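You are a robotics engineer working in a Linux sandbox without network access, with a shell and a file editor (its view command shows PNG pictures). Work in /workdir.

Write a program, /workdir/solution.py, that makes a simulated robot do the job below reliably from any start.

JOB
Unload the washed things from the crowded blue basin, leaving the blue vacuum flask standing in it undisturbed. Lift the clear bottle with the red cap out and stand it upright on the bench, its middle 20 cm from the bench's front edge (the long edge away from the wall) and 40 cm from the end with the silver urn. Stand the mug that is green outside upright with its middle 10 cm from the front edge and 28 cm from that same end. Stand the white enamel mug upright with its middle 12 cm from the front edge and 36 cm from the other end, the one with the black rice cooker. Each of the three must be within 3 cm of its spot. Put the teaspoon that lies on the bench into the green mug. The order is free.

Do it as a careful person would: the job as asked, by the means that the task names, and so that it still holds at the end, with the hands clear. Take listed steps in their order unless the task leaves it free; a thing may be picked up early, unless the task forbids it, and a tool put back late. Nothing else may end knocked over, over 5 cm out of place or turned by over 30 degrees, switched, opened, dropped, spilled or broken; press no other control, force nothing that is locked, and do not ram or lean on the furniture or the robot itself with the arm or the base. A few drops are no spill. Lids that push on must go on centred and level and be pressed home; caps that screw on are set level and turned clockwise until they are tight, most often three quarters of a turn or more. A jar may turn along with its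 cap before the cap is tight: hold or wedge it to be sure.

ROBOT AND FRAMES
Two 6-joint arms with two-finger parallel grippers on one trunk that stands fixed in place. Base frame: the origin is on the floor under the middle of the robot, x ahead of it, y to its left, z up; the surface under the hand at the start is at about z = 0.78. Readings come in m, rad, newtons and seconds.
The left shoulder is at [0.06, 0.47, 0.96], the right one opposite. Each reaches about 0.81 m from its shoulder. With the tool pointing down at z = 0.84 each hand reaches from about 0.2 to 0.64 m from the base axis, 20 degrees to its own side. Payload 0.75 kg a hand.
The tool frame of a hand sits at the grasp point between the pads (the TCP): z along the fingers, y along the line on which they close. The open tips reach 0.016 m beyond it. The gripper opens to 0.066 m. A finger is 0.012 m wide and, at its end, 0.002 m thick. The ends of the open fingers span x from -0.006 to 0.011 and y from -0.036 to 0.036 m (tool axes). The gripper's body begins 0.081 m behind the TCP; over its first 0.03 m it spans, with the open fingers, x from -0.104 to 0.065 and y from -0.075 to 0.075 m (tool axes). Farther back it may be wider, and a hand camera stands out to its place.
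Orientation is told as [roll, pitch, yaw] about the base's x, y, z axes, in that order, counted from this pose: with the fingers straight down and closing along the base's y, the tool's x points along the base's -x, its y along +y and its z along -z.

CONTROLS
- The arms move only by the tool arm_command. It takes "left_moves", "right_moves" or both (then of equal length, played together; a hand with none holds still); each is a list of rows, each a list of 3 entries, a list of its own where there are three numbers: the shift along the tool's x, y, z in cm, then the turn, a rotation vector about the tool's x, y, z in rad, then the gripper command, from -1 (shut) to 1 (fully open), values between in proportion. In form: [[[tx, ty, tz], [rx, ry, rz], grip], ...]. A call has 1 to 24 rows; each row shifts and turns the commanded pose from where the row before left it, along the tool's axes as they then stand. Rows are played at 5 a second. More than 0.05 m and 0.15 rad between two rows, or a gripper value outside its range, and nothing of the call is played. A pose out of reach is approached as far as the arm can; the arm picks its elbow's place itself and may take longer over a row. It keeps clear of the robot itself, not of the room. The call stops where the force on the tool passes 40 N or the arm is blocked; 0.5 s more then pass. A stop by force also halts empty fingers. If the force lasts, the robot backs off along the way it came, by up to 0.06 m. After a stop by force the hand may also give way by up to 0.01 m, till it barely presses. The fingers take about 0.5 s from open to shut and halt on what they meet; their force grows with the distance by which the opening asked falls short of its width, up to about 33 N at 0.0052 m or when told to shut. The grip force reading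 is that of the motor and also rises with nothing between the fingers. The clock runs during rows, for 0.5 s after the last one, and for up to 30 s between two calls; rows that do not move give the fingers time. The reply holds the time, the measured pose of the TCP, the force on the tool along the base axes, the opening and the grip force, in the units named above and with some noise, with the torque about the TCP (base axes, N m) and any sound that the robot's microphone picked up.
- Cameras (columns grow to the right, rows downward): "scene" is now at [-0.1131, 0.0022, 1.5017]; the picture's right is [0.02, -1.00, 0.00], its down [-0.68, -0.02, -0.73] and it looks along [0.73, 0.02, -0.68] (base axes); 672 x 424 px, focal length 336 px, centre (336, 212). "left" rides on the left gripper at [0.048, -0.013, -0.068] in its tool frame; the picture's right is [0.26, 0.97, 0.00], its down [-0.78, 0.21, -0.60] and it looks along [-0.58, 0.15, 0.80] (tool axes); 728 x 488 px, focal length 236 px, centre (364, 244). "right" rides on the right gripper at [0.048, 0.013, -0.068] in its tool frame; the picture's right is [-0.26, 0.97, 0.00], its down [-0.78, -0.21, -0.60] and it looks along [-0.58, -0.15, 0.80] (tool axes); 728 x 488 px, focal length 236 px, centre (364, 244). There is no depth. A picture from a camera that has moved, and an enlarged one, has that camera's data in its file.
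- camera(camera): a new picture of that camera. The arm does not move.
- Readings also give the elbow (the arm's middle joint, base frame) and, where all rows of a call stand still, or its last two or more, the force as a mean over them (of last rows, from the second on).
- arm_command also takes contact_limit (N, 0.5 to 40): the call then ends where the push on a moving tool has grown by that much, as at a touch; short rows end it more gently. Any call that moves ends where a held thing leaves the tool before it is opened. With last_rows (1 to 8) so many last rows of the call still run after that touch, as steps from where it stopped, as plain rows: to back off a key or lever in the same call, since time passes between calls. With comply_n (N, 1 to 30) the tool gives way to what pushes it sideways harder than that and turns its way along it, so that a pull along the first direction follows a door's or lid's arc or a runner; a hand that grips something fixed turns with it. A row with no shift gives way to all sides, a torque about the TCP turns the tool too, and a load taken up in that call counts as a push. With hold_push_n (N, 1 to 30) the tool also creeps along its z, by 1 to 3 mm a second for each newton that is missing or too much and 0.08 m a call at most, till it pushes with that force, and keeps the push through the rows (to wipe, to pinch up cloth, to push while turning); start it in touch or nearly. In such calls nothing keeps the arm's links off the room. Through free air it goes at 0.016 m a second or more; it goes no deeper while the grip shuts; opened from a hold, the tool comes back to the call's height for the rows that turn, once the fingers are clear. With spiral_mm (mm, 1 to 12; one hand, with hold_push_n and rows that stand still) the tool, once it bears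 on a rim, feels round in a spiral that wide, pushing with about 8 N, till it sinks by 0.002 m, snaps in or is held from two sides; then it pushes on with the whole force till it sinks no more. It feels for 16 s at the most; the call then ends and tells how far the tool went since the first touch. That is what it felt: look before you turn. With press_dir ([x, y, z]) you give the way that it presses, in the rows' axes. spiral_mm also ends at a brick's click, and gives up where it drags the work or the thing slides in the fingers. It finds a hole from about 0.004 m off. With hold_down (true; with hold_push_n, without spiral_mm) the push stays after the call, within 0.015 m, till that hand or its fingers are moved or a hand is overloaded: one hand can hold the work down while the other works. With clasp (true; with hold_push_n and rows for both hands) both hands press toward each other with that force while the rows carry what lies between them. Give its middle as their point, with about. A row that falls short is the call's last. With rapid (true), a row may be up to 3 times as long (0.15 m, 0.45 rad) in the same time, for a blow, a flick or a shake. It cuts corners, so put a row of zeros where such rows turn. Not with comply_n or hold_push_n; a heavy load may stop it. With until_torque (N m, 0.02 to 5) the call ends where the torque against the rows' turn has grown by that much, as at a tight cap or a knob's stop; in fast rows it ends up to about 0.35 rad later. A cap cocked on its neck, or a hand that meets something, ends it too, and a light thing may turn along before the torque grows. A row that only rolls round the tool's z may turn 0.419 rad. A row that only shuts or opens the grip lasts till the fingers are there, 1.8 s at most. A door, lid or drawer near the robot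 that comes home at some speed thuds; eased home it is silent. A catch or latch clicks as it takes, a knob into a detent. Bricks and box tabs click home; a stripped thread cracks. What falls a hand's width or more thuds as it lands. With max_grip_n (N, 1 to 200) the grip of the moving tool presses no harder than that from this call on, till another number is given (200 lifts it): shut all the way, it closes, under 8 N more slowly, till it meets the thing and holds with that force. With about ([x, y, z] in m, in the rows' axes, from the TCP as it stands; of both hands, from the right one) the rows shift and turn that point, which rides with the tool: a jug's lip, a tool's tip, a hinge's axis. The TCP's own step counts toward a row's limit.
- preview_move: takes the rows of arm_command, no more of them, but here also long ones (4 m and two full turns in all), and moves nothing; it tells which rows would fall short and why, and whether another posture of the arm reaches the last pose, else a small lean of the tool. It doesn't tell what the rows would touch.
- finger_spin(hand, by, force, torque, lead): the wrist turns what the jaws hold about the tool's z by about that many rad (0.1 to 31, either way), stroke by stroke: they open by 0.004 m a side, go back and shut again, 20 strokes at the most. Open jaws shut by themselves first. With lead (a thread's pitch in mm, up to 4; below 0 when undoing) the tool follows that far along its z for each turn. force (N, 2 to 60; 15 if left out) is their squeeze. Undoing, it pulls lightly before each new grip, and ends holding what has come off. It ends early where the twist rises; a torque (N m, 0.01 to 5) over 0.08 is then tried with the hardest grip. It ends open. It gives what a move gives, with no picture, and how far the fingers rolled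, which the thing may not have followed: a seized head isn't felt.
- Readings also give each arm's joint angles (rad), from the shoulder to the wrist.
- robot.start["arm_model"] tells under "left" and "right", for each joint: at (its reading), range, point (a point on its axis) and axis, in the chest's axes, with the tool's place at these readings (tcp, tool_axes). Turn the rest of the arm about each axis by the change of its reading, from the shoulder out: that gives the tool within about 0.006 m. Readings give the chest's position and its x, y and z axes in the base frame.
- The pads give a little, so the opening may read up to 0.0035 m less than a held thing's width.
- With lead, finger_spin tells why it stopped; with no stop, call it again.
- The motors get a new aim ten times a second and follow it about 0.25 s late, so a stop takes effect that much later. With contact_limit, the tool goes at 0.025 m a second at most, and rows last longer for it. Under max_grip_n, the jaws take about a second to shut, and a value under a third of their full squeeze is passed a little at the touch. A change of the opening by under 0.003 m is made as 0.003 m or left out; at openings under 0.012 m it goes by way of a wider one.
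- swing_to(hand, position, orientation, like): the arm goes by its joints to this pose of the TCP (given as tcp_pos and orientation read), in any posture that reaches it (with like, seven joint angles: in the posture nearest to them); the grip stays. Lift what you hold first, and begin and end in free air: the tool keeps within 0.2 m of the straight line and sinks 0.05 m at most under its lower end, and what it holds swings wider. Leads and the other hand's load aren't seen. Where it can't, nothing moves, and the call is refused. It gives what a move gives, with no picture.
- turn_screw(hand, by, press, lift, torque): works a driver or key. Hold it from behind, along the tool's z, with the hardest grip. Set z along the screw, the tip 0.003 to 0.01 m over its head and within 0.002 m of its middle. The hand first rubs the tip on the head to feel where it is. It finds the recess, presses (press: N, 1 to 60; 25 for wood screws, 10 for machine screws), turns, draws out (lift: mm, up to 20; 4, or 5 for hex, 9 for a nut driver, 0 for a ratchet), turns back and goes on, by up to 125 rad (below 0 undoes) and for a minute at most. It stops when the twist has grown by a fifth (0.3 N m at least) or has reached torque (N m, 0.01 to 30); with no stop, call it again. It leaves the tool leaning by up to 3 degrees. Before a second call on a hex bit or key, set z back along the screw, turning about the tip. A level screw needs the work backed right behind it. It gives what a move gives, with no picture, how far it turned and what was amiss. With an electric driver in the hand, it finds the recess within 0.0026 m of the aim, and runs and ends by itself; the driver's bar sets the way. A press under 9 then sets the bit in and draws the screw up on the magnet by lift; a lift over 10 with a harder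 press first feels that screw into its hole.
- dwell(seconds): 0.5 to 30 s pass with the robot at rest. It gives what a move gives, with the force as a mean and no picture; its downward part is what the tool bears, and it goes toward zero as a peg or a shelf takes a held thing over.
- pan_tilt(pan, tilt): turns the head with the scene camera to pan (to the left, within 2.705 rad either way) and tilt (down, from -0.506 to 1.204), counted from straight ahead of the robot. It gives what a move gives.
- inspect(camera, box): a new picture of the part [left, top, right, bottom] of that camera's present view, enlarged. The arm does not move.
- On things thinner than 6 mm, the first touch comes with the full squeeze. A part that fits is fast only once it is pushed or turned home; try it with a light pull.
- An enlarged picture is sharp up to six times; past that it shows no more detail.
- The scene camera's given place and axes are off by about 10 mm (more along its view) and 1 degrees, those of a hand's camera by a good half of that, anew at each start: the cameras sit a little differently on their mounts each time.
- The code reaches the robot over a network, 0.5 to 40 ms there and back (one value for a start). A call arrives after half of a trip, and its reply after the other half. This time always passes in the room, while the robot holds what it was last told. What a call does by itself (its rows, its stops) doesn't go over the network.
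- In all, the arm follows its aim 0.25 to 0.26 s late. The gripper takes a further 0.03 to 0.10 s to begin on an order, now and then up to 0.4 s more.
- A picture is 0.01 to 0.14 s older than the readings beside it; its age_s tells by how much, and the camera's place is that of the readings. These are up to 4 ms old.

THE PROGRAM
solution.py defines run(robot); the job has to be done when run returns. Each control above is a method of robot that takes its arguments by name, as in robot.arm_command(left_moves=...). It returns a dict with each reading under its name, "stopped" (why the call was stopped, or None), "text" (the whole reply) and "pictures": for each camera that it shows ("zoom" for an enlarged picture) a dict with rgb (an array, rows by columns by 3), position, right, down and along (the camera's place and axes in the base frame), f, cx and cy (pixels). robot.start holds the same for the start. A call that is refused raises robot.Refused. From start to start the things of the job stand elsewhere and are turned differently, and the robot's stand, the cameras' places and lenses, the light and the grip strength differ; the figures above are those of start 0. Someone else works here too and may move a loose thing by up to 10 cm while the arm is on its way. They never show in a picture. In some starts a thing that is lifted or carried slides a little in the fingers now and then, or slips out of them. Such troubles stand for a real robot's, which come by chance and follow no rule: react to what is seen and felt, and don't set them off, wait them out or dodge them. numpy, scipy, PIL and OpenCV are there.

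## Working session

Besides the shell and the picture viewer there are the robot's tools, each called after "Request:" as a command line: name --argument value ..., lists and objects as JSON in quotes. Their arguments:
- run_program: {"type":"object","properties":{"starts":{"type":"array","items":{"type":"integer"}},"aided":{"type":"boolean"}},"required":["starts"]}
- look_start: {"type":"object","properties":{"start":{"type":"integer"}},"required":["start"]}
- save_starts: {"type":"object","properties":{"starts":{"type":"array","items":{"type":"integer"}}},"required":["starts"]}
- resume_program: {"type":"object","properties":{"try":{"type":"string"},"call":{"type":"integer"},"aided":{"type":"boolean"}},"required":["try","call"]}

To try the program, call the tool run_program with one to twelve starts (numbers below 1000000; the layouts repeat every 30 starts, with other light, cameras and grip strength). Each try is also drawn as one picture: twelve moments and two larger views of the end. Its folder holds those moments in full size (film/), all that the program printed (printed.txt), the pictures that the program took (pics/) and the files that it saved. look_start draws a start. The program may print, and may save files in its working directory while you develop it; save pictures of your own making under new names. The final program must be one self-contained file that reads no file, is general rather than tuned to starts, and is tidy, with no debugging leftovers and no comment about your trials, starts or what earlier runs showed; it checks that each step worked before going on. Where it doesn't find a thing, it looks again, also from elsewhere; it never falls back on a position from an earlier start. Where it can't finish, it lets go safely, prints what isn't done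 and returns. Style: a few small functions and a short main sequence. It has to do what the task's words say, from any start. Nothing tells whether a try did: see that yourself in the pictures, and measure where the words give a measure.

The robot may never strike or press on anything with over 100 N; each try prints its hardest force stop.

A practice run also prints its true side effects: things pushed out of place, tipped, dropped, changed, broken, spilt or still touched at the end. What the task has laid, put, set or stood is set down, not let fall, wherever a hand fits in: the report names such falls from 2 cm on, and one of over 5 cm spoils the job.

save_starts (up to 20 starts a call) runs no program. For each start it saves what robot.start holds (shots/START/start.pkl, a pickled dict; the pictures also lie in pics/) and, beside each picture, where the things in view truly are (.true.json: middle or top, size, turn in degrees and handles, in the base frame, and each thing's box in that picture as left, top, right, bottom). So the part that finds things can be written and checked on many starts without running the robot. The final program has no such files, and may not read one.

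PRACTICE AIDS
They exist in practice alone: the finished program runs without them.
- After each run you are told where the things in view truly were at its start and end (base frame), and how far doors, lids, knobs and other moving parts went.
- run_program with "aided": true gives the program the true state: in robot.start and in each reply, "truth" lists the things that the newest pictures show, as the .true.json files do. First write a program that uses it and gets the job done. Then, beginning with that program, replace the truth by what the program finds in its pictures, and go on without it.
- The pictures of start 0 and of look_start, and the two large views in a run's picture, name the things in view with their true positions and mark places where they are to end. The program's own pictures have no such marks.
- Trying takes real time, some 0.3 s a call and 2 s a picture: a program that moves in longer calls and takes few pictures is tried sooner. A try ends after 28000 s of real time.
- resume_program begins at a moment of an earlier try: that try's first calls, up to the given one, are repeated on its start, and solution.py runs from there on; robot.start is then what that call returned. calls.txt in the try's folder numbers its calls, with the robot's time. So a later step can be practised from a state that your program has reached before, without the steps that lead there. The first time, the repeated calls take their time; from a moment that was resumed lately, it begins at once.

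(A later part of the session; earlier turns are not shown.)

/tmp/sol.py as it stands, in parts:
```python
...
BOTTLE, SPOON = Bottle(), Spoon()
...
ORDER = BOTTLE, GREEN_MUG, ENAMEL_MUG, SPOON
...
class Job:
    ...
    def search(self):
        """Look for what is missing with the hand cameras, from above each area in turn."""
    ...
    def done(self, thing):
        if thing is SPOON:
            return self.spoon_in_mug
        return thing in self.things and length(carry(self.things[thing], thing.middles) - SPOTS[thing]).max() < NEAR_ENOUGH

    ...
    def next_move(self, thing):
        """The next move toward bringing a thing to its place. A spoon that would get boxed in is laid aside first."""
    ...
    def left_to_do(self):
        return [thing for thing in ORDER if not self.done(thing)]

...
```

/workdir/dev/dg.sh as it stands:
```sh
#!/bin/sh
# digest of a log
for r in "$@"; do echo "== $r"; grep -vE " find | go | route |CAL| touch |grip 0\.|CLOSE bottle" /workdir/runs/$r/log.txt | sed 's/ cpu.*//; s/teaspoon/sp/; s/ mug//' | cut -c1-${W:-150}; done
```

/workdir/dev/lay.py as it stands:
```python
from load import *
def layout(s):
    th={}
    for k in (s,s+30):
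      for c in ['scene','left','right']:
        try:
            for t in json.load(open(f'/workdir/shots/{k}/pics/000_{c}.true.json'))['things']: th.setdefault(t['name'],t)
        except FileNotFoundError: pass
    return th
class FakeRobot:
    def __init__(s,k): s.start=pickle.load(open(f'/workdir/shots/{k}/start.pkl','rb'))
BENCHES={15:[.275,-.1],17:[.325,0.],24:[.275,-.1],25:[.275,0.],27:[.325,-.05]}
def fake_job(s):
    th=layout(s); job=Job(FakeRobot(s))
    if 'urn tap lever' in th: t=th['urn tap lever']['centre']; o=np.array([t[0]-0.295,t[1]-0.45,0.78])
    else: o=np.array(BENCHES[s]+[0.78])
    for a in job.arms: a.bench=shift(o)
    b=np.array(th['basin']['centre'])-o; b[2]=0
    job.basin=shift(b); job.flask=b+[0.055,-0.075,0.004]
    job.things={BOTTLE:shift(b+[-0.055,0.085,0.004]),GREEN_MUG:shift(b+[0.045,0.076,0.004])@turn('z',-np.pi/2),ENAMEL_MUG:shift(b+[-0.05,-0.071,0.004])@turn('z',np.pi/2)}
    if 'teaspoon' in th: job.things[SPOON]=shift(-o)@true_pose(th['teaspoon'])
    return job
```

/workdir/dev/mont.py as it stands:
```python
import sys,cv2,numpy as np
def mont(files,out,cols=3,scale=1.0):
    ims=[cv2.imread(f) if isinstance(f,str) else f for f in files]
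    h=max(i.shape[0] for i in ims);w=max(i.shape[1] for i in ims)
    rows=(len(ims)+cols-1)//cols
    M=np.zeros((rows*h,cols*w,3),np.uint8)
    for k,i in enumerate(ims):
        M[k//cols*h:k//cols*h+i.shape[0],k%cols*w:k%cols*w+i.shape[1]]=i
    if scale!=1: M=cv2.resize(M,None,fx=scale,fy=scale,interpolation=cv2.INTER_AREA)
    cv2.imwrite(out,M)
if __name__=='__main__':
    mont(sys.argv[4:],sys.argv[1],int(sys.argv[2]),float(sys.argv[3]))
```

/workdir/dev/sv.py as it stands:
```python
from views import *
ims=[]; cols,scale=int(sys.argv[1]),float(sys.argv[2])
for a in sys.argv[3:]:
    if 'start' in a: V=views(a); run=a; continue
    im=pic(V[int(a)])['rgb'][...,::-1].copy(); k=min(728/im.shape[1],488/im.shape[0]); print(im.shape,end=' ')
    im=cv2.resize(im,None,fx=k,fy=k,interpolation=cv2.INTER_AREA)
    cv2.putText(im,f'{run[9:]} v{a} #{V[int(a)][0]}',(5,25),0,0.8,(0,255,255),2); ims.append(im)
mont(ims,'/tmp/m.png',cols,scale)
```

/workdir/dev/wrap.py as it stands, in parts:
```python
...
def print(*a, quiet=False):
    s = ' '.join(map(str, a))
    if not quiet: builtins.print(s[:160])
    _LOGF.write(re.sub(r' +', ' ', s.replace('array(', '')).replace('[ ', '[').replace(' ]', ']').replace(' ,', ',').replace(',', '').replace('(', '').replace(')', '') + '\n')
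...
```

Request:
run_program --starts '[60,65,69,85,88,89,78,81,84,92,93,105]' --aided true

```text
start 60: the program ran to its end; ended at 465 s after 227 calls; force stops 0; side effects: none; picture: runs/025_start60/film.png
truly, at the start (base frame, m): water bottle middle [0.365, 0.062, 0.889], turned 180.0 degrees; tea bench top [0.535, 0.0, 0.78], turned -90.0 degrees; mug middle [0.465, 0.034, 0.831], turned -90.0 degrees; enamel mug middle [0.37, -0.078, 0.824], turned 90.0 degrees; teaspoon middle [0.261, 0.243, 0.787], turned -95.0 degrees; vacuum flask middle [0.475, -0.098, 0.91], turned 180.0 degrees; flask cup middle [0.475, -0.098, 1.016], turned 180.0 degrees; basin middle [0.42, -0.023, 0.855], turned -90.0 degrees; urn tap lever middle [0.52, 0.45, 0.953], turned to 0.0 degrees (shut 0.0, open 60.0)
truly, at the end (base frame, m): water bottle middle [0.426, 0.251, 0.885], turned -150.0 degrees; tea bench top [0.535, 0.0, 0.78], turned -90.0 degrees; mug middle [0.334, 0.365, 0.827], turned -26.0 degrees; enamel mug middle [0.355, -0.292, 0.82], turned -33.0 degrees; teaspoon middle [0.331, 0.391, 0.851], turned -126.0 degrees; vacuum flask middle [0.475, -0.098, 0.91], turned 180.0 degrees; urn lid middle [0.676, 0.45, 1.187], turned -90.0 degrees; urn tap lever middle [0.52, 0.45, 0.953], turned to 0.0 degrees (shut 0.0, open 60.0); rice cooker lid middle [0.648, -0.45, 0.995], turned -90.0 degrees; flask cup middle [0.475, -0.098, 1.016], turned 180.0 degrees
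truly, parts that move: urn tap lever turns from 0 (shut) to 60 (open) degrees: 0 at the start, 0 to 0 on the way, 0 at the end; rice cooker heat dial turns from 210 (shut) to 0 (open) degrees: 210 at the start, 210 to 210 on the way, 210 at the end; urn heat dial turns from 180 (shut) to 0 (open) degrees: 180 at the start, 180 to 180 on the way, 180 at the end

start 65: the program ran to its end; ended at 921 s after 397 calls; force stops 0; side effects: none; picture: runs/025_start65/film.png
truly, at the start (base frame, m): water bottle middle [0.415, 0.059, 0.889], turned 180.0 degrees; tea bench top [0.585, -0.05, 0.78], turned -90.0 degrees; mug middle [0.515, 0.031, 0.831], turned -90.0 degrees; enamel mug middle [0.42, -0.081, 0.824], turned 90.0 degrees; teaspoon middle [0.36, 0.214, 0.787], turned 180.0 degrees; vacuum flask middle [0.525, -0.101, 0.91], turned 180.0 degrees; flask cup middle [0.525, -0.101, 1.016], turned 180.0 degrees; basin middle [0.47, -0.026, 0.855], turned -90.0 degrees; urn tap lever middle [0.57, 0.4, 0.953], turned to 0.0 degrees (shut 0.0, open 60.0)
truly, at the end (base frame, m): water bottle middle [0.479, 0.202, 0.885], turned -179.0 degrees; tea bench top [0.585, -0.05, 0.78], turned -90.0 degrees; mug middle [0.382, 0.312, 0.827], turned -72.0 degrees; enamel mug middle [0.403, -0.348, 0.82], turned -58.0 degrees; teaspoon middle [0.437, 0.148, 0.787], turned 173.0 degrees; vacuum flask middle [0.525, -0.101, 0.91], turned 180.0 degrees; urn lid middle [0.726, 0.4, 1.187], turned -90.0 degrees; urn tap lever middle [0.57, 0.4, 0.953], turned to 0.0 degrees (shut 0.0, open 60.0); rice cooker lid middle [0.698, -0.5, 0.995], turned -90.0 degrees
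truly, parts that move: urn tap lever turns from 0 (shut) to 60 (open) degrees: 0 at the start, 0 to 0 on the way, 0 at the end; urn heat dial turns from 180 (shut) to 0 (open) degrees: 180 at the start, 180 to 180 on the way, 180 at the end; rice cooker heat dial turns from 210 (shut) to 0 (open) degrees: 210 at the start, 210 to 210 on the way, 210 at the end
the left hand does not see the teaspoon where it was
the teaspoon is not in sight
the teaspoon is not in sight
the teaspoon is not in sight
the teaspoon is not in sight
the teaspoon is not in sight
no hand can take the teaspoon
no hand can take the teaspoon
the teaspoon is not in sight
the teaspoon is not in sight
no hand can take the teaspoon
the teaspoon is not in sight
the teaspoon is not in sight
the teaspoon is not in sight
the teaspoon is not in sight
no hand can take the teaspoon
the teaspoon is not in sight
Not done: teaspoon

start 69: the program ran to its end; ended at 524 s after 261 calls; force stops 0; side effects: none; picture: runs/025_start69/film.png
truly, at the start (base frame, m): water bottle middle [0.465, 0.107, 0.889], turned 180.0 degrees; tea bench top [0.635, 0.0, 0.78], turned -90.0 degrees; mug middle [0.565, 0.079, 0.831], turned -90.0 degrees; enamel mug middle [0.47, -0.033, 0.824], turned 90.0 degrees; teaspoon middle [0.41, 0.262, 0.787], turned 180.0 degrees; vacuum flask middle [0.575, -0.053, 0.91], turned 180.0 degrees; flask cup middle [0.575, -0.053, 1.016], turned 180.0 degrees; basin middle [0.52, 0.022, 0.855], turned -90.0 degrees; urn tap lever middle [0.62, 0.45, 0.953], turned to 0.0 degrees (shut 0.0, open 60.0)
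truly, at the end (base frame, m): water bottle middle [0.53, 0.248, 0.885], turned 177.0 degrees; tea bench top [0.635, 0.0, 0.78], turned -90.0 degrees; mug middle [0.429, 0.359, 0.827], turned -72.0 degrees; enamel mug middle [0.449, -0.277, 0.82], turned 61.0 degrees; teaspoon middle [0.438, 0.392, 0.851], turned -140.0 degrees; vacuum flask middle [0.575, -0.053, 0.91], turned 180.0 degrees; urn lid middle [0.776, 0.45, 1.187], turned -90.0 degrees; urn tap lever middle [0.62, 0.45, 0.953], turned to 0.0 degrees (shut 0.0, open 60.0)
truly, parts that move: urn tap lever turns from 0 (shut) to 60 (open) degrees: 0 at the start, 0 to 0 on the way, 0 at the end; urn heat dial turns from 180 (shut) to 0 (open) degrees: 180 at the start, 180 to 180 on the way, 180 at the end; rice cooker heat dial turns from 210 (shut) to 0 (open) degrees: 210 at the start, 210 to 210 on the way, 210 at the end
the left hand does not see the teaspoon where it was

start 85: the program ran to its end; ended at 493 s after 244 calls; force stops 0; side effects: none; picture: runs/025_start85/film.png
truly, at the start (base frame, m): water bottle middle [0.386, 0.085, 0.889], turned 180.0 degrees; tea bench top [0.585, 0.0, 0.78], turned -90.0 degrees; mug middle [0.486, 0.057, 0.831], turned -90.0 degrees; enamel mug middle [0.391, -0.055, 0.824], turned 90.0 degrees; teaspoon middle [0.346, 0.278, 0.787], turned -6.0 degrees; vacuum flask middle [0.496, -0.075, 0.91], turned -180.0 degrees; flask cup middle [0.496, -0.075, 1.016], turned 180.0 degrees; basin middle [0.441, 0.0, 0.855], turned -90.0 degrees; urn tap lever middle [0.57, 0.45, 0.953], turned to 0.0 degrees (shut 0.0, open 60.0)
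truly, at the end (base frame, m): water bottle middle [0.475, 0.256, 0.885], turned -150.0 degrees; tea bench top [0.585, 0.0, 0.78], turned -90.0 degrees; mug middle [0.384, 0.365, 0.827], turned -28.0 degrees; enamel mug middle [0.404, -0.301, 0.82], turned -11.0 degrees; teaspoon middle [0.365, 0.353, 0.85], turned 74.0 degrees; vacuum flask middle [0.496, -0.075, 0.91], turned 180.0 degrees; urn lid middle [0.726, 0.45, 1.187], turned -90.0 degrees; urn tap lever middle [0.57, 0.45, 0.953], turned to 0.0 degrees (shut 0.0, open 60.0); rice cooker lid middle [0.698, -0.45, 0.995], turned -90.0 degrees
truly, parts that move: urn tap lever turns from 0 (shut) to 60 (open) degrees: 0 at the start, 0 to 0 on the way, 0 at the end; urn heat dial turns from 180 (shut) to 0 (open) degrees: 180 at the start, 180 to 180 on the way, 180 at the end; rice cooker heat dial turns from 210 (shut) to 0 (open) degrees: 210 at the start, 210 to 210 on the way, 210 at the end
the left arm stopped in row 4 (left hand): the held thing left the tool; the commanded pose is now the measured one
the bottle did not get to its place

start 88: the program ran to its end; ended at 475 s after 228 calls; force stops 0; side effects: none; picture: runs/025_start88/film.png
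truly, at the start (base frame, m): water bottle middle [0.415, 0.062, 0.889], turned 180.0 degrees; tea bench top [0.585, -0.05, 0.78], turned -90.0 degrees; mug middle [0.515, 0.034, 0.831], turned -90.0 degrees; enamel mug middle [0.42, -0.078, 0.824], turned 90.0 degrees; teaspoon middle [0.36, 0.198, 0.787], turned -6.0 degrees; vacuum flask middle [0.525, -0.098, 0.91], turned 180.0 degrees; flask cup middle [0.525, -0.098, 1.016], turned 180.0 degrees; basin middle [0.47, -0.023, 0.855], turned -90.0 degrees; urn tap lever middle [0.57, 0.4, 0.953], turned to 0.0 degrees (shut 0.0, open 60.0)
truly, at the end (base frame, m): water bottle middle [0.479, 0.198, 0.885], turned -150.0 degrees; tea bench top [0.585, -0.05, 0.78], turned -90.0 degrees; mug middle [0.383, 0.33, 0.827], turned 74.0 degrees; enamel mug middle [0.404, -0.329, 0.82], turned 17.0 degrees; teaspoon middle [0.384, 0.293, 0.85], turned 92.0 degrees; vacuum flask middle [0.525, -0.098, 0.91], turned 180.0 degrees; urn lid middle [0.726, 0.4, 1.187], turned -90.0 degrees; urn tap lever middle [0.57, 0.4, 0.953], turned to 0.0 degrees (shut 0.0, open 60.0); rice cooker lid middle [0.698, -0.5, 0.995], turned -90.0 degrees
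truly, parts that move: urn tap lever turns from 0 (shut) to 60 (open) degrees: 0 at the start, 0 to 0 on the way, 0 at the end; urn heat dial turns from 180 (shut) to 0 (open) degrees: 180 at the start, 180 to 180 on the way, 180 at the end; rice cooker heat dial turns from 210 (shut) to 0 (open) degrees: 210 at the start, 210 to 210 on the way, 210 at the end

start 89: the program ran to its end; ended at 463 s after 226 calls; force stops 0; side effects: none; picture: runs/025_start89/film.png
truly, at the start (base frame, m): water bottle middle [0.341, 0.085, 0.889], turned 180.0 degrees; tea bench top [0.535, 0.0, 0.78], turned -90.0 degrees; mug middle [0.441, 0.057, 0.831], turned -90.0 degrees; enamel mug middle [0.346, -0.055, 0.824], turned 90.0 degrees; teaspoon middle [0.292, 0.239, 0.787], turned -6.0 degrees; vacuum flask middle [0.451, -0.075, 0.91], turned -180.0 degrees; flask cup middle [0.451, -0.075, 1.016], turned 180.0 degrees; basin middle [0.396, 0.0, 0.855], turned -90.0 degrees; urn tap lever middle [0.52, 0.45, 0.953], turned to 0.0 degrees (shut 0.0, open 60.0); water jug middle [0.661, 0.13, 0.885], turned -90.0 degrees; urn lid middle [0.676, 0.45, 1.187], turned -90.0 degrees; urn heat dial middle [0.567, 0.51, 0.831], turned to 180.0 degrees (shut 180.0, open 0.0); urn middle [0.65, 0.45, 0.975], turned -90.0 degrees; lid middle [0.691, -0.13, 0.887], turned -90.0 degrees
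truly, at the end (base frame, m): water bottle middle [0.432, 0.248, 0.885], turned -149.0 degrees; tea bench top [0.535, 0.0, 0.78], turned -90.0 degrees; mug middle [0.342, 0.375, 0.827], turned 29.0 degrees; enamel mug middle [0.357, -0.286, 0.82], turned 2.0 degrees; teaspoon middle [0.321, 0.347, 0.85], turned 60.0 degrees; vacuum flask middle [0.451, -0.075, 0.91], turned 180.0 degrees; urn lid middle [0.676, 0.45, 1.187], turned -90.0 degrees; urn tap lever middle [0.52, 0.45, 0.953], turned to 0.0 degrees (shut 0.0, open 60.0); rice cooker lid middle [0.648, -0.45, 0.995], turned -90.0 degrees
truly, parts that move: urn tap lever turns from 0 (shut) to 60 (open) degrees: 0 at the start, 0 to 0 on the way, 0 at the end; urn heat dial turns from 180 (shut) to 0 (open) degrees: 180 at the start, 180 to 180 on the way, 180 at the end; rice cooker heat dial turns from 210 (shut) to 0 (open) degrees: 210 at the start, 210 to 210 on the way, 210 at the end

start 78: the program ran to its end; ended at 517 s after 262 calls; force stops 0; side effects: none; picture: runs/025_start78/film.png
truly, at the start (base frame, m): water bottle middle [0.415, 0.054, 0.889], turned 180.0 degrees; tea bench top [0.585, 0.0, 0.78], turned -90.0 degrees; mug middle [0.515, 0.026, 0.831], turned -90.0 degrees; enamel mug middle [0.42, -0.086, 0.824], turned 90.0 degrees; teaspoon middle [0.336, 0.249, 0.787], turned 155.0 degrees; vacuum flask middle [0.525, -0.106, 0.91], turned 180.0 degrees; flask cup middle [0.525, -0.106, 1.016], turned 180.0 degrees; basin middle [0.47, -0.031, 0.855], turned -90.0 degrees; urn lid middle [0.726, 0.45, 1.187], turned -90.0 degrees
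truly, at the end (base frame, m): water bottle middle [0.478, 0.248, 0.885], turned -151.0 degrees; tea bench top [0.585, 0.0, 0.78], turned -90.0 degrees; mug middle [0.38, 0.361, 0.827], turned -72.0 degrees; enamel mug middle [0.407, -0.286, 0.82], turned -7.0 degrees; teaspoon middle [0.382, 0.398, 0.851], turned -107.0 degrees; vacuum flask middle [0.525, -0.106, 0.91], turned 180.0 degrees; urn lid middle [0.726, 0.45, 1.187], turned -90.0 degrees; urn tap lever middle [0.57, 0.45, 0.953], turned to 0.0 degrees (shut 0.0, open 60.0); rice cooker lid middle [0.698, -0.45, 0.995], turned -90.0 degrees
truly, parts that move: urn tap lever turns from 0 (shut) to 60 (open) degrees: 0 at the start, 0 to 0 on the way, 0 at the end; urn heat dial turns from 180 (shut) to 0 (open) degrees: 180 at the start, 180 to 180 on the way, 180 at the end; rice cooker heat dial turns from 210 (shut) to 0 (open) degrees: 210 at the start, 210 to 210 on the way, 210 at the end

start 81: the program ran to its end; ended at 524 s after 259 calls; force stops 0; side effects: none; picture: runs/025_start81/film.png
truly, at the start (base frame, m): water bottle middle [0.415, 0.005, 0.889], turned 180.0 degrees; tea bench top [0.585, -0.05, 0.78], turned -90.0 degrees; mug middle [0.515, -0.023, 0.831], turned -90.0 degrees; enamel mug middle [0.42, -0.135, 0.824], turned 90.0 degrees; teaspoon middle [0.354, 0.177, 0.787], turned 146.0 degrees; vacuum flask middle [0.525, -0.155, 0.91], turned -180.0 degrees; flask cup middle [0.525, -0.155, 1.016], turned 180.0 degrees; basin middle [0.47, -0.08, 0.855], turned -90.0 degrees; urn tap lever middle [0.57, 0.4, 0.953], turned to 0.0 degrees (shut 0.0, open 60.0)
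truly, at the end (base frame, m): water bottle middle [0.479, 0.195, 0.885], turned -150.0 degrees; tea bench top [0.585, -0.05, 0.78], turned -90.0 degrees; mug middle [0.379, 0.31, 0.827], turned -71.0 degrees; enamel mug middle [0.408, -0.339, 0.82], turned -12.0 degrees; teaspoon middle [0.38, 0.349, 0.851], turned -96.0 degrees; vacuum flask middle [0.525, -0.155, 0.91], turned -180.0 degrees; urn lid middle [0.726, 0.4, 1.187], turned -90.0 degrees; urn tap lever middle [0.57, 0.4, 0.953], turned to 0.0 degrees (shut 0.0, open 60.0); flask cup middle [0.525, -0.155, 1.016], turned 180.0 degrees; rice cooker lid middle [0.698, -0.5, 0.995], turned -90.0 degrees
truly, parts that move: urn tap lever turns from 0 (shut) to 60 (open) degrees: 0 at the start, 0 to 0 on the way, 0 at the end; urn heat dial turns from 180 (shut) to 0 (open) degrees: 180 at the start, 180 to 180 on the way, 180 at the end; rice cooker heat dial turns from 210 (shut) to 0 (open) degrees: 210 at the start, 210 to 210 on the way, 210 at the end

start 84: the program ran to its end; ended at 673 s after 357 calls; force stops 0; side effects: none; picture: runs/025_start84/film.png
truly, at the start (base frame, m): water bottle middle [0.415, -0.006, 0.889], turned 180.0 degrees; mug middle [0.515, -0.034, 0.831], turned -90.0 degrees; enamel mug middle [0.42, -0.146, 0.824], turned 90.0 degrees; teaspoon middle [0.297, 0.21, 0.787], turned -77.0 degrees; vacuum flask middle [0.525, -0.166, 0.91], turned 180.0 degrees; flask cup middle [0.525, -0.166, 1.016], turned 180.0 degrees; basin middle [0.47, -0.091, 0.855], turned -90.0 degrees; urn tap lever middle [0.57, 0.4, 0.953], turned to 0.0 degrees (shut 0.0, open 60.0)
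truly, at the end (base frame, m): water bottle middle [0.487, 0.203, 0.885], turned -149.0 degrees; tea bench top [0.585, -0.05, 0.78], turned -90.0 degrees; mug middle [0.377, 0.306, 0.827], turned -75.0 degrees; enamel mug middle [0.401, -0.336, 0.82], turned 33.0 degrees; teaspoon middle [0.374, 0.303, 0.85], turned 84.0 degrees; vacuum flask middle [0.525, -0.166, 0.91], turned 180.0 degrees; urn lid middle [0.726, 0.4, 1.187], turned -90.0 degrees; urn tap lever middle [0.57, 0.4, 0.953], turned to 0.0 degrees (shut 0.0, open 60.0); flask cup middle [0.525, -0.166, 1.016], turned 180.0 degrees; rice cooker lid middle [0.698, -0.5, 0.995], turned -90.0 degrees
truly, parts that move: urn tap lever turns from 0 (shut) to 60 (open) degrees: 0 at the start, 0 to 0 on the way, 0 at the end; urn heat dial turns from 180 (shut) to 0 (open) degrees: 180 at the start, 180 to 180 on the way, 180 at the end; rice cooker heat dial turns from 210 (shut) to 0 (open) degrees: 210 at the start, 210 to 210 on the way, 210 at the end
the left hand does not see the teaspoon where it was
the left arm stopped in row 1 (left hand): the held thing left the tool; the commanded pose is now the measured one
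the bottle did not get to its place
the left arm stopped in row 1 (left hand): the held thing left the tool; the commanded pose is now the measured one
the bottle did not get to its place
the right arm stopped in row 15 (right hand): the held thing left the tool; the commanded pose is now the measured one
the right arm can't reach that far
the left hand does not hold the teaspoon
the teaspoon did not get to its place

start 92: the program ran to its end; ended at 1005 s after 419 calls; force stops 0; side effects: none; picture: runs/025_start92/film.png
truly, at the start (base frame, m): water bottle middle [0.438, -0.015, 0.889], turned 180.0 degrees; tea bench top [0.635, -0.1, 0.78], turned -90.0 degrees; mug middle [0.538, -0.043, 0.831], turned -90.0 degrees; enamel mug middle [0.443, -0.155, 0.824], turned 90.0 degrees; teaspoon middle [0.383, 0.14, 0.787], turned -180.0 degrees; vacuum flask middle [0.548, -0.175, 0.91], turned -180.0 degrees; flask cup middle [0.548, -0.175, 1.016], turned 180.0 degrees; basin middle [0.493, -0.1, 0.855], turned -90.0 degrees; urn tap lever middle [0.62, 0.35, 0.953], turned to 0.0 degrees (shut 0.0, open 60.0)
truly, at the end (base frame, m): water bottle middle [0.538, 0.145, 0.885], turned -150.0 degrees; tea bench top [0.635, -0.1, 0.78], turned -90.0 degrees; mug middle [0.432, 0.265, 0.827], turned -11.0 degrees; enamel mug middle [0.456, -0.386, 0.82], turned 1.0 degrees; teaspoon middle [0.437, 0.068, 0.787], turned 172.0 degrees; vacuum flask middle [0.548, -0.175, 0.91], turned 180.0 degrees; flask cup middle [0.548, -0.175, 1.016], turned -180.0 degrees; urn lid middle [0.776, 0.35, 1.187], turned -90.0 degrees; urn tap lever middle [0.62, 0.35, 0.953], turned to 0.0 degrees (shut 0.0, open 60.0)
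truly, parts that move: urn tap lever turns from 0 (shut) to 60 (open) degrees: 0 at the start, 0 to 0 on the way, 0 at the end; urn heat dial turns from 180 (shut) to 0 (open) degrees: 180 at the start, 180 to 180 on the way, 180 at the end; rice cooker heat dial turns from 210 (shut) to 0 (open) degrees: 210 at the start, 210 to 210 on the way, 210 at the end
the left hand does not see the teaspoon where it was
no hand can take the teaspoon
no hand can take the teaspoon
no hand can take the teaspoon
the teaspoon is not in sight
no hand can take the teaspoon
no hand can take the teaspoon
no hand can take the teaspoon
the teaspoon is not in sight
the teaspoon is not in sight
no hand can take the teaspoon
the teaspoon is not in sight
the teaspoon is not in sight
the teaspoon is not in sight
the teaspoon is not in sight
the teaspoon is not in sight
no hand can take the teaspoon
Not done: teaspoon

start 93: the program ran to its end; ended at 589 s after 313 calls; force stops 0; side effects: none; picture: runs/025_start93/film.png
truly, at the start (base frame, m): water bottle middle [0.465, -0.004, 0.889], turned 180.0 degrees; tea bench top [0.635, -0.05, 0.78], turned -90.0 degrees; mug middle [0.565, -0.032, 0.831], turned -90.0 degrees; enamel mug middle [0.47, -0.144, 0.824], turned 90.0 degrees; teaspoon middle [0.388, 0.135, 0.787], turned -167.0 degrees; vacuum flask middle [0.575, -0.164, 0.91], turned 180.0 degrees; flask cup middle [0.575, -0.164, 1.016], turned 180.0 degrees; basin middle [0.52, -0.089, 0.855], turned -90.0 degrees; urn tap lever middle [0.62, 0.4, 0.953], turned to 0.0 degrees (shut 0.0, open 60.0)
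truly, at the end (base frame, m): water bottle middle [0.54, 0.196, 0.885], turned -152.0 degrees; tea bench top [0.635, -0.05, 0.78], turned -90.0 degrees; mug middle [0.427, 0.313, 0.827], turned -36.0 degrees; enamel mug middle [0.458, -0.341, 0.82], turned -9.0 degrees; teaspoon middle [0.413, 0.346, 0.851], turned -93.0 degrees; vacuum flask middle [0.575, -0.164, 0.91], turned 180.0 degrees; urn lid middle [0.776, 0.4, 1.187], turned -90.0 degrees; urn tap lever middle [0.62, 0.4, 0.953], turned to 0.0 degrees (shut 0.0, open 60.0); flask cup middle [0.575, -0.164, 1.016], turned 180.0 degrees
truly, parts that move: urn tap lever turns from 0 (shut) to 60 (open) degrees: 0 at the start, 0 to 0 on the way, 0 at the end; urn heat dial turns from 180 (shut) to 0 (open) degrees: 180 at the start, 180 to 180 on the way, 180 at the end; rice cooker heat dial turns from 210 (shut) to 0 (open) degrees: 210 at the start, 210 to 210 on the way, 210 at the end
the left hand does not see the teaspoon where it was

start 105: the program ran to its end; ended at 481 s after 231 calls; force stops 0; side effects: none; picture: runs/025_start105/film.png
truly, at the start (base frame, m): water bottle middle [0.415, -0.054, 0.889], turned 180.0 degrees; mug middle [0.515, -0.082, 0.831], turned -90.0 degrees; enamel mug middle [0.42, -0.194, 0.824], turned 90.0 degrees; teaspoon middle [0.346, 0.116, 0.787], turned -21.0 degrees; vacuum flask middle [0.525, -0.214, 0.91], turned -180.0 degrees; flask cup middle [0.525, -0.214, 1.016], turned 180.0 degrees; basin middle [0.47, -0.139, 0.855], turned -90.0 degrees
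truly, at the end (base frame, m): water bottle middle [0.485, 0.144, 0.885], turned -165.0 degrees; tea bench top [0.585, -0.1, 0.78], turned -90.0 degrees; mug middle [0.385, 0.268, 0.827], turned 6.0 degrees; enamel mug middle [0.404, -0.392, 0.82], turned -15.0 degrees; teaspoon middle [0.36, 0.247, 0.85], turned 74.0 degrees; vacuum flask middle [0.525, -0.214, 0.91], turned -180.0 degrees; urn lid middle [0.726, 0.35, 1.187], turned -90.0 degrees; flask cup middle [0.525, -0.214, 1.016], turned -180.0 degrees; urn tap lever middle [0.57, 0.35, 0.953], turned to 0.0 degrees (shut 0.0, open 60.0); rice cooker lid middle [0.698, -0.55, 0.995], turned -90.0 degrees
truly, parts that move: urn tap lever turns from 0 (shut) to 60 (open) degrees: 0 at the start, 0 to 0 on the way, 0 at the end; urn heat dial turns from 180 (shut) to 0 (open) degrees: 180 at the start, 180 to 180 on the way, 180 at the end; rice cooker heat dial turns from 210 (shut) to 0 (open) degrees: 210 at the start, 210 to 210 on the way, 210 at the end
```

```bash
cd /workdir; W=130 dev/dg.sh 025_start65 | head -40; W=130 dev/dg.sh 025_start92 | head -12; grep "find teaspoon" runs/025_start65/log.txt | head -24 | cut -c1-110
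```

```text
== 025_start65
#4 grip 0 0.0 [9.3 0.6 6.2]
#10 grip 0 0.0 [9.4 -1.8 9.8]
#106 MOVE sp left cost 0.047 grip [-0.027 -0. 0.017] z[-0.67 0. -0.74] y[0. -1. -0.] place [0.085 0.53 0.] -135
#110 v45 CLOSE sp 0.79 [0.086 0.262 0.] 180 true [0.085 0.264 0.] 180.0 0
#113 v46 CLOSE sp 0.11 [0.083 0.263 0.] -168 true [0.162 0.198 0.] 173.0 0
the left hand does not see the sp where it was
#127 MOVE bottle left cost 0.017 grip [-0. 0.001 0.204] z[0.28 -0.77 -0.57] y[0.94 0.34 0.] place [0.2 0.25 0.] 0
#136 grip 0 0.0285 [-4.8 8.2 1.3]
#149 steps ['214.0/2' '212.8/2' '211.0/2' '209.4/2' '207.0/2' '206.5/2' '206.7/5']
#149 PUT bottle
#164 MOVE green left cost 0.016 grip [0.019 -0.033 0.089] z[0.21 0.25 -0.94] y[-0.5 0.86 0.12] place [0.098 0.379 0.] -75
#169 v62 CLOSE green 1.0 [0.241 0.098 0.007] -92 true [0.24 0.1 0.004] -90.0 0
#173 v63 CLOSE green 0.88 [0.241 0.098 0.006] -92 true [0.24 0.1 0.004] -90.0 0
#175 grip 0 0.0043 [-6.9 7.9 3.9]
#188 steps ['99.3/6' '97.3/6' '95.2/6' '93.8/5' '91.0/7' '90.7/8' '89.7/11']
#188 PUT green
#203 MOVE enamel right cost 0.024 grip [0.034 0.023 0.074] z[-0. 0. -1.] y[-0.87 -0.5 0.] place [0.116 -0.283 0.] -60
#209 v70 CLOSE enamel 0.88 [0.146 -0.048 0.004] 88 true [0.145 -0.047 0.004] 90.0 0
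#212 v71 CLOSE enamel 0.81 [0.146 -0.047 0.004] 88 true [0.145 -0.047 0.004] 90.0 0
#214 grip 0 0.0043 [-0.5 -2.1 6.0]
#226 steps ['86.3/-2' '85.6/2' '85.0/3' '83.3/3']
#226 PUT enamel
the sp is not in sight
the sp is not in sight
the sp is not in sight
the sp is not in sight
the sp is not in sight
no hand can take the sp
no hand can take the sp
the sp is not in sight
the sp is not in sight
no hand can take the sp
the sp is not in sight
the sp is not in sight
the sp is not in sight
the sp is not in sight
no hand can take the sp
the sp is not in sight
Not done: sp
== 025_start92
#4 grip 0 0.0 [8.4 2.4 9.1]
#10 grip 0 0.0 [9.2 -5.0 8.8]
#103 MOVE sp left cost 0.050 grip [0.008 -0.002 0.017] z[-0.12 0.24 -0.96] y[0. -0.97 -0.24] place [0.085 0.53 0.] -135
#108 v45 CLOSE sp 0.76 [0.062 0.242 0.] 180 true [0.058 0.24 0.] -180.0 0
#111 v46 CLOSE sp 0.04 [0.058 0.259 0.] -168 true [0.112 0.168 -0.001] 172.0 5
the left hand does not see the sp where it was
#124 MOVE bottle left cost 0.015 grip [-0.001 0.001 0.204] z[0.63 -0.53 -0.57] y[0.64 0.77 0.] place [0.2 0.25 0.] 30
#133 grip 0 0.031 [-6.4 7.5 2.4]
#148 steps ['213.8/1' '211.7/2' '209.6/2' '207.3/1' '205.4/2' '203.4/2' '203.4/2' '203.4/4']
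#148 PUT bottle
#164 MOVE green left cost 0.052 grip [0.017 -0.035 0.089] z[0.41 0.46 -0.78] y[-0.49 0.84 0.24] place [0.091 0.372 0.] -15
#29 v16 find teaspoon 0.98 [0.086 0.263 0.] 180 true [0.085 0.264 0.] 180.0 0
#29 v17 find teaspoon 0.41 [0.148 0.192 0.] -141 true [0.085 0.264 0.] 180.0 0
#29 v18 find teaspoon 0.5 [0.18 -0.459 0.] 174 true [0.085 0.264 0.] 180.0 0
#67 v29 find teaspoon 0.98 [0.086 0.263 0.] 180 true [0.085 0.264 0.] 180.0 0
#67 v30 find teaspoon 0.42 [0.148 0.192 0.] -141 true [0.085 0.264 0.] 180.0 0
#67 v31 find teaspoon 0.5 [0.179 -0.459 0.] 174 true [0.085 0.264 0.] 180.0 0
#106 v42 find teaspoon 0.97 [0.086 0.263 0.] 180 true [0.085 0.264 0.] 180.0 0
#106 v43 find teaspoon 0.41 [0.148 0.192 0.] -141 true [0.085 0.264 0.] 180.0 0
#106 v44 find teaspoon 0.49 [0.179 -0.459 0.] 174 true [0.085 0.264 0.] 180.0 0
#119 v47 find teaspoon 0.47 [0.16 0.205 0.] -179 true [0.162 0.198 0.] 173.0 0
#119 v48 find teaspoon 0.38 [0.071 0.186 0.] 22 true [0.162 0.198 0.] 173.0 0
#119 v49 find teaspoon 0.5 [0.179 -0.459 0.] 174 true [0.162 0.198 0.] 173.0 0
#121 v50 find teaspoon 0.61 [0.16 0.2 0.] 172 true [0.162 0.198 0.] 173.0 0
#123 v51 find teaspoon 0.52 [0.097 0.153 0.] 62 true [0.162 0.198 0.] 173.0 0
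#125 v52 find teaspoon 0.45 [0.179 -0.422 0.] -4 true [0.162 0.198 0.] 173.0 0
#156 v56 find teaspoon 0.45 [0.159 0.205 0.] -179 true [0.162 0.198 0.] 173.0 0
#156 v57 find teaspoon 0.38 [0.071 0.186 0.] 22 true [0.162 0.198 0.] 173.0 0
#156 v58 find teaspoon 0.49 [0.181 -0.459 0.] 172 true [0.162 0.198 0.] 173.0 0
#158 v59 find teaspoon 0.55 [0.159 0.199 0.] 171 true [0.162 0.198 0.] 173.0 0
#160 v60 find teaspoon 0.52 [0.097 0.153 0.] 63 true [0.162 0.198 0.] 173.0 0
#162 v61 find teaspoon 0.46 [0.251 -0.463 0.] 128 true [0.162 0.198 0.] 173.0 0
#195 v64 find teaspoon 0.42 [0.384 0.358 0.] -48 true [0.162 0.198 0.] 173.0 0
#195 v65 find teaspoon 0.39 [0.071 0.186 0.] 22 true [0.162 0.198 0.] 173.0 0
#195 v66 find teaspoon 0.5 [0.179 -0.459 0.] 174 true [0.162 0.198 0.] 173.0 0
```

View /workdir/runs/025_start65/film.png

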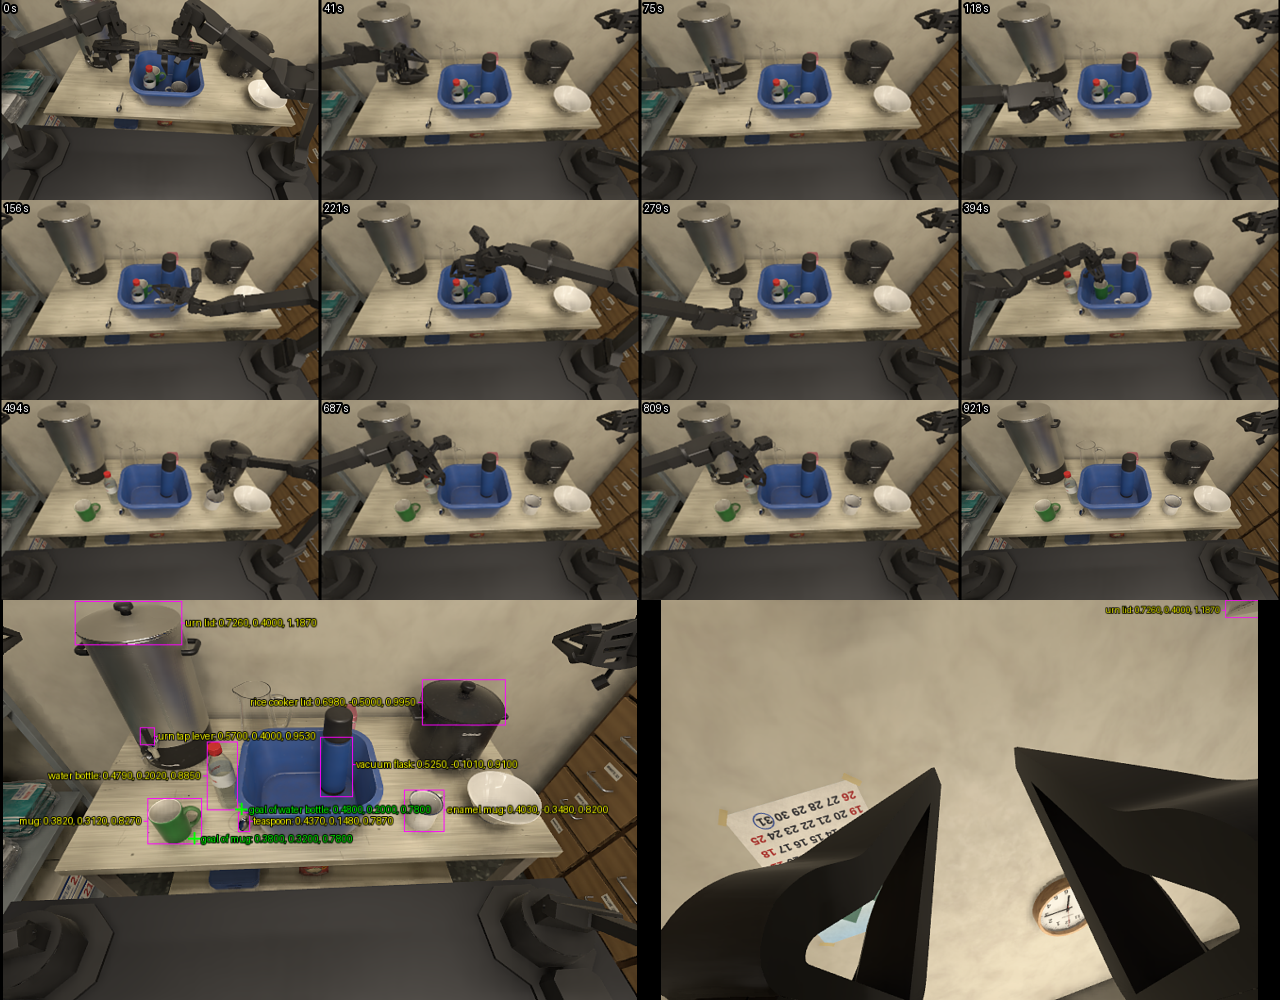

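```bash
cd /workdir/dev && cat load.py | head -40; cat t_plan2.py | head -60; cat > jumps.py <<'E'
import re,sys,glob,numpy as np
for f in sorted(glob.glob('/workdir/runs/0[12]*_start*/log.txt')):
    last={}; held=False
    for l in open(f):
        if ' grip 0 ' in l and int(l.split()[0][1:])>20: last={}
        m=re.search(r'(find|CLOSE) (teaspoon|green mug|enamel mug|bottle) .* true \[(.*?)\] (\S+) (\S+)',l)
        if m:
            p=np.array(m[3].split(),float); y=float(m[4])
            if m[2] in last and np.linalg.norm(p-last[m[2]][0])>.012 and m[1]=='CLOSE':
                d=p-last[m[2]][0]; print(f.split('/')[3],m[2],last[m[2]][0][:2],last[m[2]][1],'->',p[:2],'d %.0f dir %.0f dyaw %.0f'%(np.linalg.norm(d)*1000,np.degrees(np.arctan2(d[1],d[0])),(y-last[m[2]][1]+180)%360-180))
            last[m[2]]=p,y
E
python jumps.py; python sv.py 3 0.55 025_start65 47 50 51; cp /tmp/m.png /tmp/m1.png;  python sv.py 3 0.55 025_start92 47 50 51; python -c "
from PIL import Image
a,b=Image.open('/tmp/m1.png'),Image.open('/tmp/m.png'); c=Image.new('RGB',(max(a.width,b.width),a.height+b.height)); c.paste(a,(0,0)); c.paste(b,(0,a.height)); c.save('/tmp/m.png')"
```

```text
import glob,pickle,time,json,sys
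_src=''.join(open(f).read() for f in sorted(glob.glob('/workdir/src/*.py')))
open('/tmp/sol.py','w').write(_src)
exec(compile(_src,'/tmp/sol.py','exec'))
from mont import mont
np.set_printoptions(precision=3,suppress=True,linewidth=200,legacy='1.25')
TN={'water bottle':BOTTLE,'mug':GREEN_MUG,'enamel mug':ENAMEL_MUG,'teaspoon':SPOON}
def true_pose(t):
    c=np.array(t['centre']); a=np.radians(t['yaw']); c[2]=t['foot_top_z'][0]
    if 'mug' in t['name']: c=c-np.array([np.cos(a),np.sin(a),0])*(t['size'][0]-t['size'][1])/2
    return shift(c)@turn('z',a)
def yawd(T): return np.degrees(np.arctan2(T[1,0],T[0,0]))
def diff(A,B): return ((A-B)[:3,3]*1000).round(1), round((yawd(A)-yawd(B)+180)%360-180)
def tool_of(r,h):
    T=shift(r[h+'_tcp_pos']); T[:3,:3]=Rotation.from_euler('xyz',r[h+'_orientation']).as_matrix()@np.diag([-1.,1,-1]); return T
from lay import *
def desc(job,m):
    if m.arm is None: return 'NO_MOVE'
    T=job.things[m.thing]@m.before; room=job.room(m.thing)
    e,e2=[room.arm_gaps(m.arm,m.arm.joints(stops(m.thing,X)),m.thing.opening).min() for X in (T,m.place@m.after)]
    return '%s %s sc%3.0f e%2.0f/%2.0f x%3.0f t%2.0f l%3.0f c%d %s %4.0f'%(m.thing.name[:3],m.arm.hand[0],m.cost*1000,e*1000,e2*1000,m.before[0,3]*1000,np.degrees(np.arccos(min(1,-T[2,2]))),np.degrees(np.arcsin(T[2,1])),T[2,0]<0,m.place[:2,3].round(2),yawd(m.place))
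ROUTE='r' in sys.argv[1]
for s in map(int,sys.argv[2:]):
    job=fake_job(s); print('layout',s,job.arms[0].bench[:2,3],SPOON in job.things and (job.things[SPOON][:2,3],round(yawd(job.things[SPOON]))))
    if SPOON not in job.things: job.spoon_in_mug=True
    for i in range(7):
        if all(job.done(t) for t in ORDER): break
        try: m=job.next_move(job.left_to_do()[0])
        except Trouble as e: print(e); break
        print('  ',desc(job,m),end=' ')
        if m.arm is None: print(); break
        arm,thing,pose=m.arm,m.thing,job.things[m.thing]; M=lambda T:1.08+.04*np.log(arm.burden(arm.joints(T),thing.mass).max()/.03)
        g=pose@m.before; print('M%.2f'%M(g),end=' ')
        if arm.burden(arm.joints(g),thing.mass)>.008:
            arm.tool=lambda:g; g2=drawn_in(arm,job.room(thing),*cargo(m)); print('DRAW',(g2-g)[:2,3],'%.2f'%M(g2),end=' '); g=g2
        if ROUTE:
            for room,a,b,c in [(job.room(),arm.rest(),stops(thing,pose@m.before)[0],(thing.opening,NO_LOAD)),(job.room(thing),backed(g,*thing.lift),shift(m.drop*UP)@m.place@m.after,cargo(m))]:
                try: r=route(arm,room,a,b,*c); q=arm.joints(r); print('|%2.0f %.1f'%(room.arm_gaps(arm,q,*c[:2]).min()*1000,length(np.diff(q,axis=0)).sum()),end=' ')
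                except Trouble as e: print('| FAIL',end=' ')
            L=carry(r,cargo(m)[1]).mean(1); print('M%.2f X%.0f Z%.0f'%(M(r),L[:,0].min()*1000,L[:,2].max()*1000),end='')
        print()
        job.things[m.thing]=m.place
        if m.drop>0.1: job.spoon_in_mug=True; del job.things[SPOON]
011_start5 green mug [0.24 0.1 ] -90.0 -> [0.19  0.091] d 51 dir -170 dyaw 0
016_start3 green mug [0.24  0.037] -90.0 -> [0.168 0.039] d 72 dir 178 dyaw 0
016_start7 teaspoon [0.2   0.184] 180.0 -> [0.202 0.246] d 62 dir 88 dyaw 1
017_start61 teaspoon [0.094 0.524] -135.0 -> [0.159 0.528] d 65 dir 4 dyaw -6
017_start63 teaspoon [0.063 0.185] -167.0 -> [0.148 0.225] d 94 dir 25 dyaw 1
017_start77 green mug [0.24  0.051] -90.0 -> [0.181 0.057] d 59 dir 174 dyaw 0
017_start83 teaspoon [0.087 0.246] 172.0 -> [0.084 0.188] d 58 dir -93 dyaw -14
023_start72 green mug [0.219 0.076] -90.0 -> [0.159 0.048] d 66 dir -155 dyaw 0
023_start74 enamel mug [ 0.126 -0.293] 8.0 -> [ 0.194 -0.342] d 84 dir -36 dyaw 2
023_start80 green mug [0.24  0.041] -90.0 -> [0.168 0.036] d 72 dir -176 dyaw 1
023_start81 teaspoon [0.079 0.227] 146.0 -> [0.169 0.228] d 90 dir 1 dyaw -2
023_start82 teaspoon [0.085 0.265] -180.0 -> [0.102 0.204] d 63 dir -74 dyaw 0
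024_start74 enamel mug [ 0.125 -0.071] 90.0 -> [ 0.149 -0.013] d 63 dir 68 dyaw 0
025_start65 teaspoon [0.085 0.264] 180.0 -> [0.162 0.198] d 101 dir -41 dyaw -7
025_start69 teaspoon [0.085 0.531] -135.0 -> [0.144 0.546] d 61 dir 14 dyaw 2
025_start84 teaspoon [0.022 0.26 ] -77.0 -> [0.067 0.328] d 82 dir 57 dyaw -5
025_start92 teaspoon [0.058 0.24 ] -180.0 -> [0.112 0.168] d 90 dir -53 dyaw -8
025_start93 teaspoon [0.063 0.185] -167.0 -> [0.132 0.188] d 69 dir 2 dyaw 1
(424, 672, 3) (488, 728, 3) (488, 728, 3) (424, 672, 3) (488, 728, 3) (488, 728, 3) 
```

View /tmp/m.png

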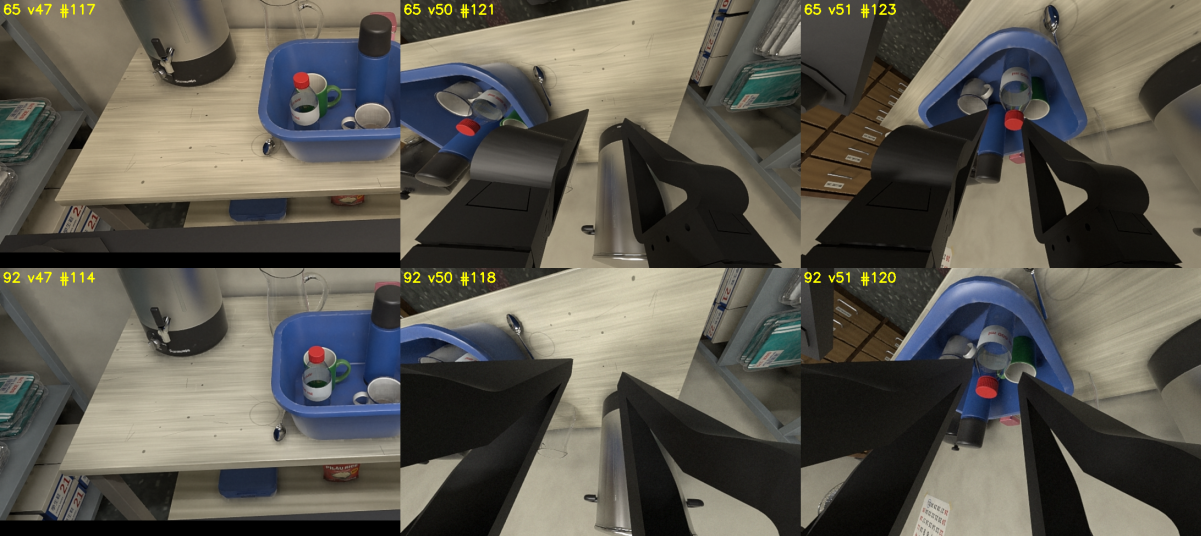

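```bash
cd /workdir/dev && cat lay.py && cat > mc0.py <<'E'
from lay import *
# scenarios: the room at each time the spoon is approached, for every layout
S=[]
for s in range(30):
    job=fake_job(s)
    if SPOON not in job.things: print(s,'no spoon'); continue
    out=[]
    for i in range(7):
        if all(job.done(t) for t in ORDER): break
        m=job.next_move(job.left_to_do()[0])
        if m.thing is SPOON:
            kind='A' if m.drop<.1 else 'C' if out else 'B'; out.append(kind)
            S.append((s,kind,{t.name:p for t,p in job.things.items()}))
        job.things[m.thing]=m.place
        if m.drop>0.1: job.spoon_in_mug=True; del job.things[SPOON]
    print(s,''.join(out),end='; ',flush=True)
pickle.dump(S,open('/tmp/scen.pkl','wb')); pickle.dump(S,open('scen.pkl','wb'))
E
time python mc0.py
```

```text
from load import *
def layout(s):
    th={}
    for k in (s,s+30):
      for c in ['scene','left','right']:
        try:
            for t in json.load(open(f'/workdir/shots/{k}/pics/000_{c}.true.json'))['things']: th.setdefault(t['name'],t)
        except FileNotFoundError: pass
    return th
class FakeRobot:
    def __init__(s,k): s.start=pickle.load(open(f'/workdir/shots/{k}/start.pkl','rb'))
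BENCHES={15:[.275,-.1],17:[.325,0.],24:[.275,-.1],25:[.275,0.],27:[.325,-.05]}
def fake_job(s):
    th=layout(s); job=Job(FakeRobot(s))
    if 'urn tap lever' in th: t=th['urn tap lever']['centre']; o=np.array([t[0]-0.295,t[1]-0.45,0.78])
    else: o=np.array(BENCHES[s]+[0.78])
    for a in job.arms: a.bench=shift(o)
    b=np.array(th['basin']['centre'])-o; b[2]=0
    job.basin=shift(b); job.flask=b+[0.055,-0.075,0.004]
    job.things={BOTTLE:shift(b+[-0.055,0.085,0.004]),GREEN_MUG:shift(b+[0.045,0.076,0.004])@turn('z',-np.pi/2),ENAMEL_MUG:shift(b+[-0.05,-0.071,0.004])@turn('z',np.pi/2)}
    if 'teaspoon' in th: job.things[SPOON]=shift(-o)@true_pose(th['teaspoon'])
    return job
0 B; 1 B; 2 AC; 3 AC; 4 AC; 5 AC; 6 AC; 7 AC; 8 AC; 9 AC; 10 AC; 11 AC; 12 AC; 13 B; 14 B; 15 B; 16 AC; 17 B; 18 AC; 19 B; 20 B; 21 AC; 22 AC; 23 AC; 24 AC; 25 B; 26 AC; 27 B; 28 B; 29 B; 
real	2m36.262s
user	2m26.060s
sys	0m10.280s
```

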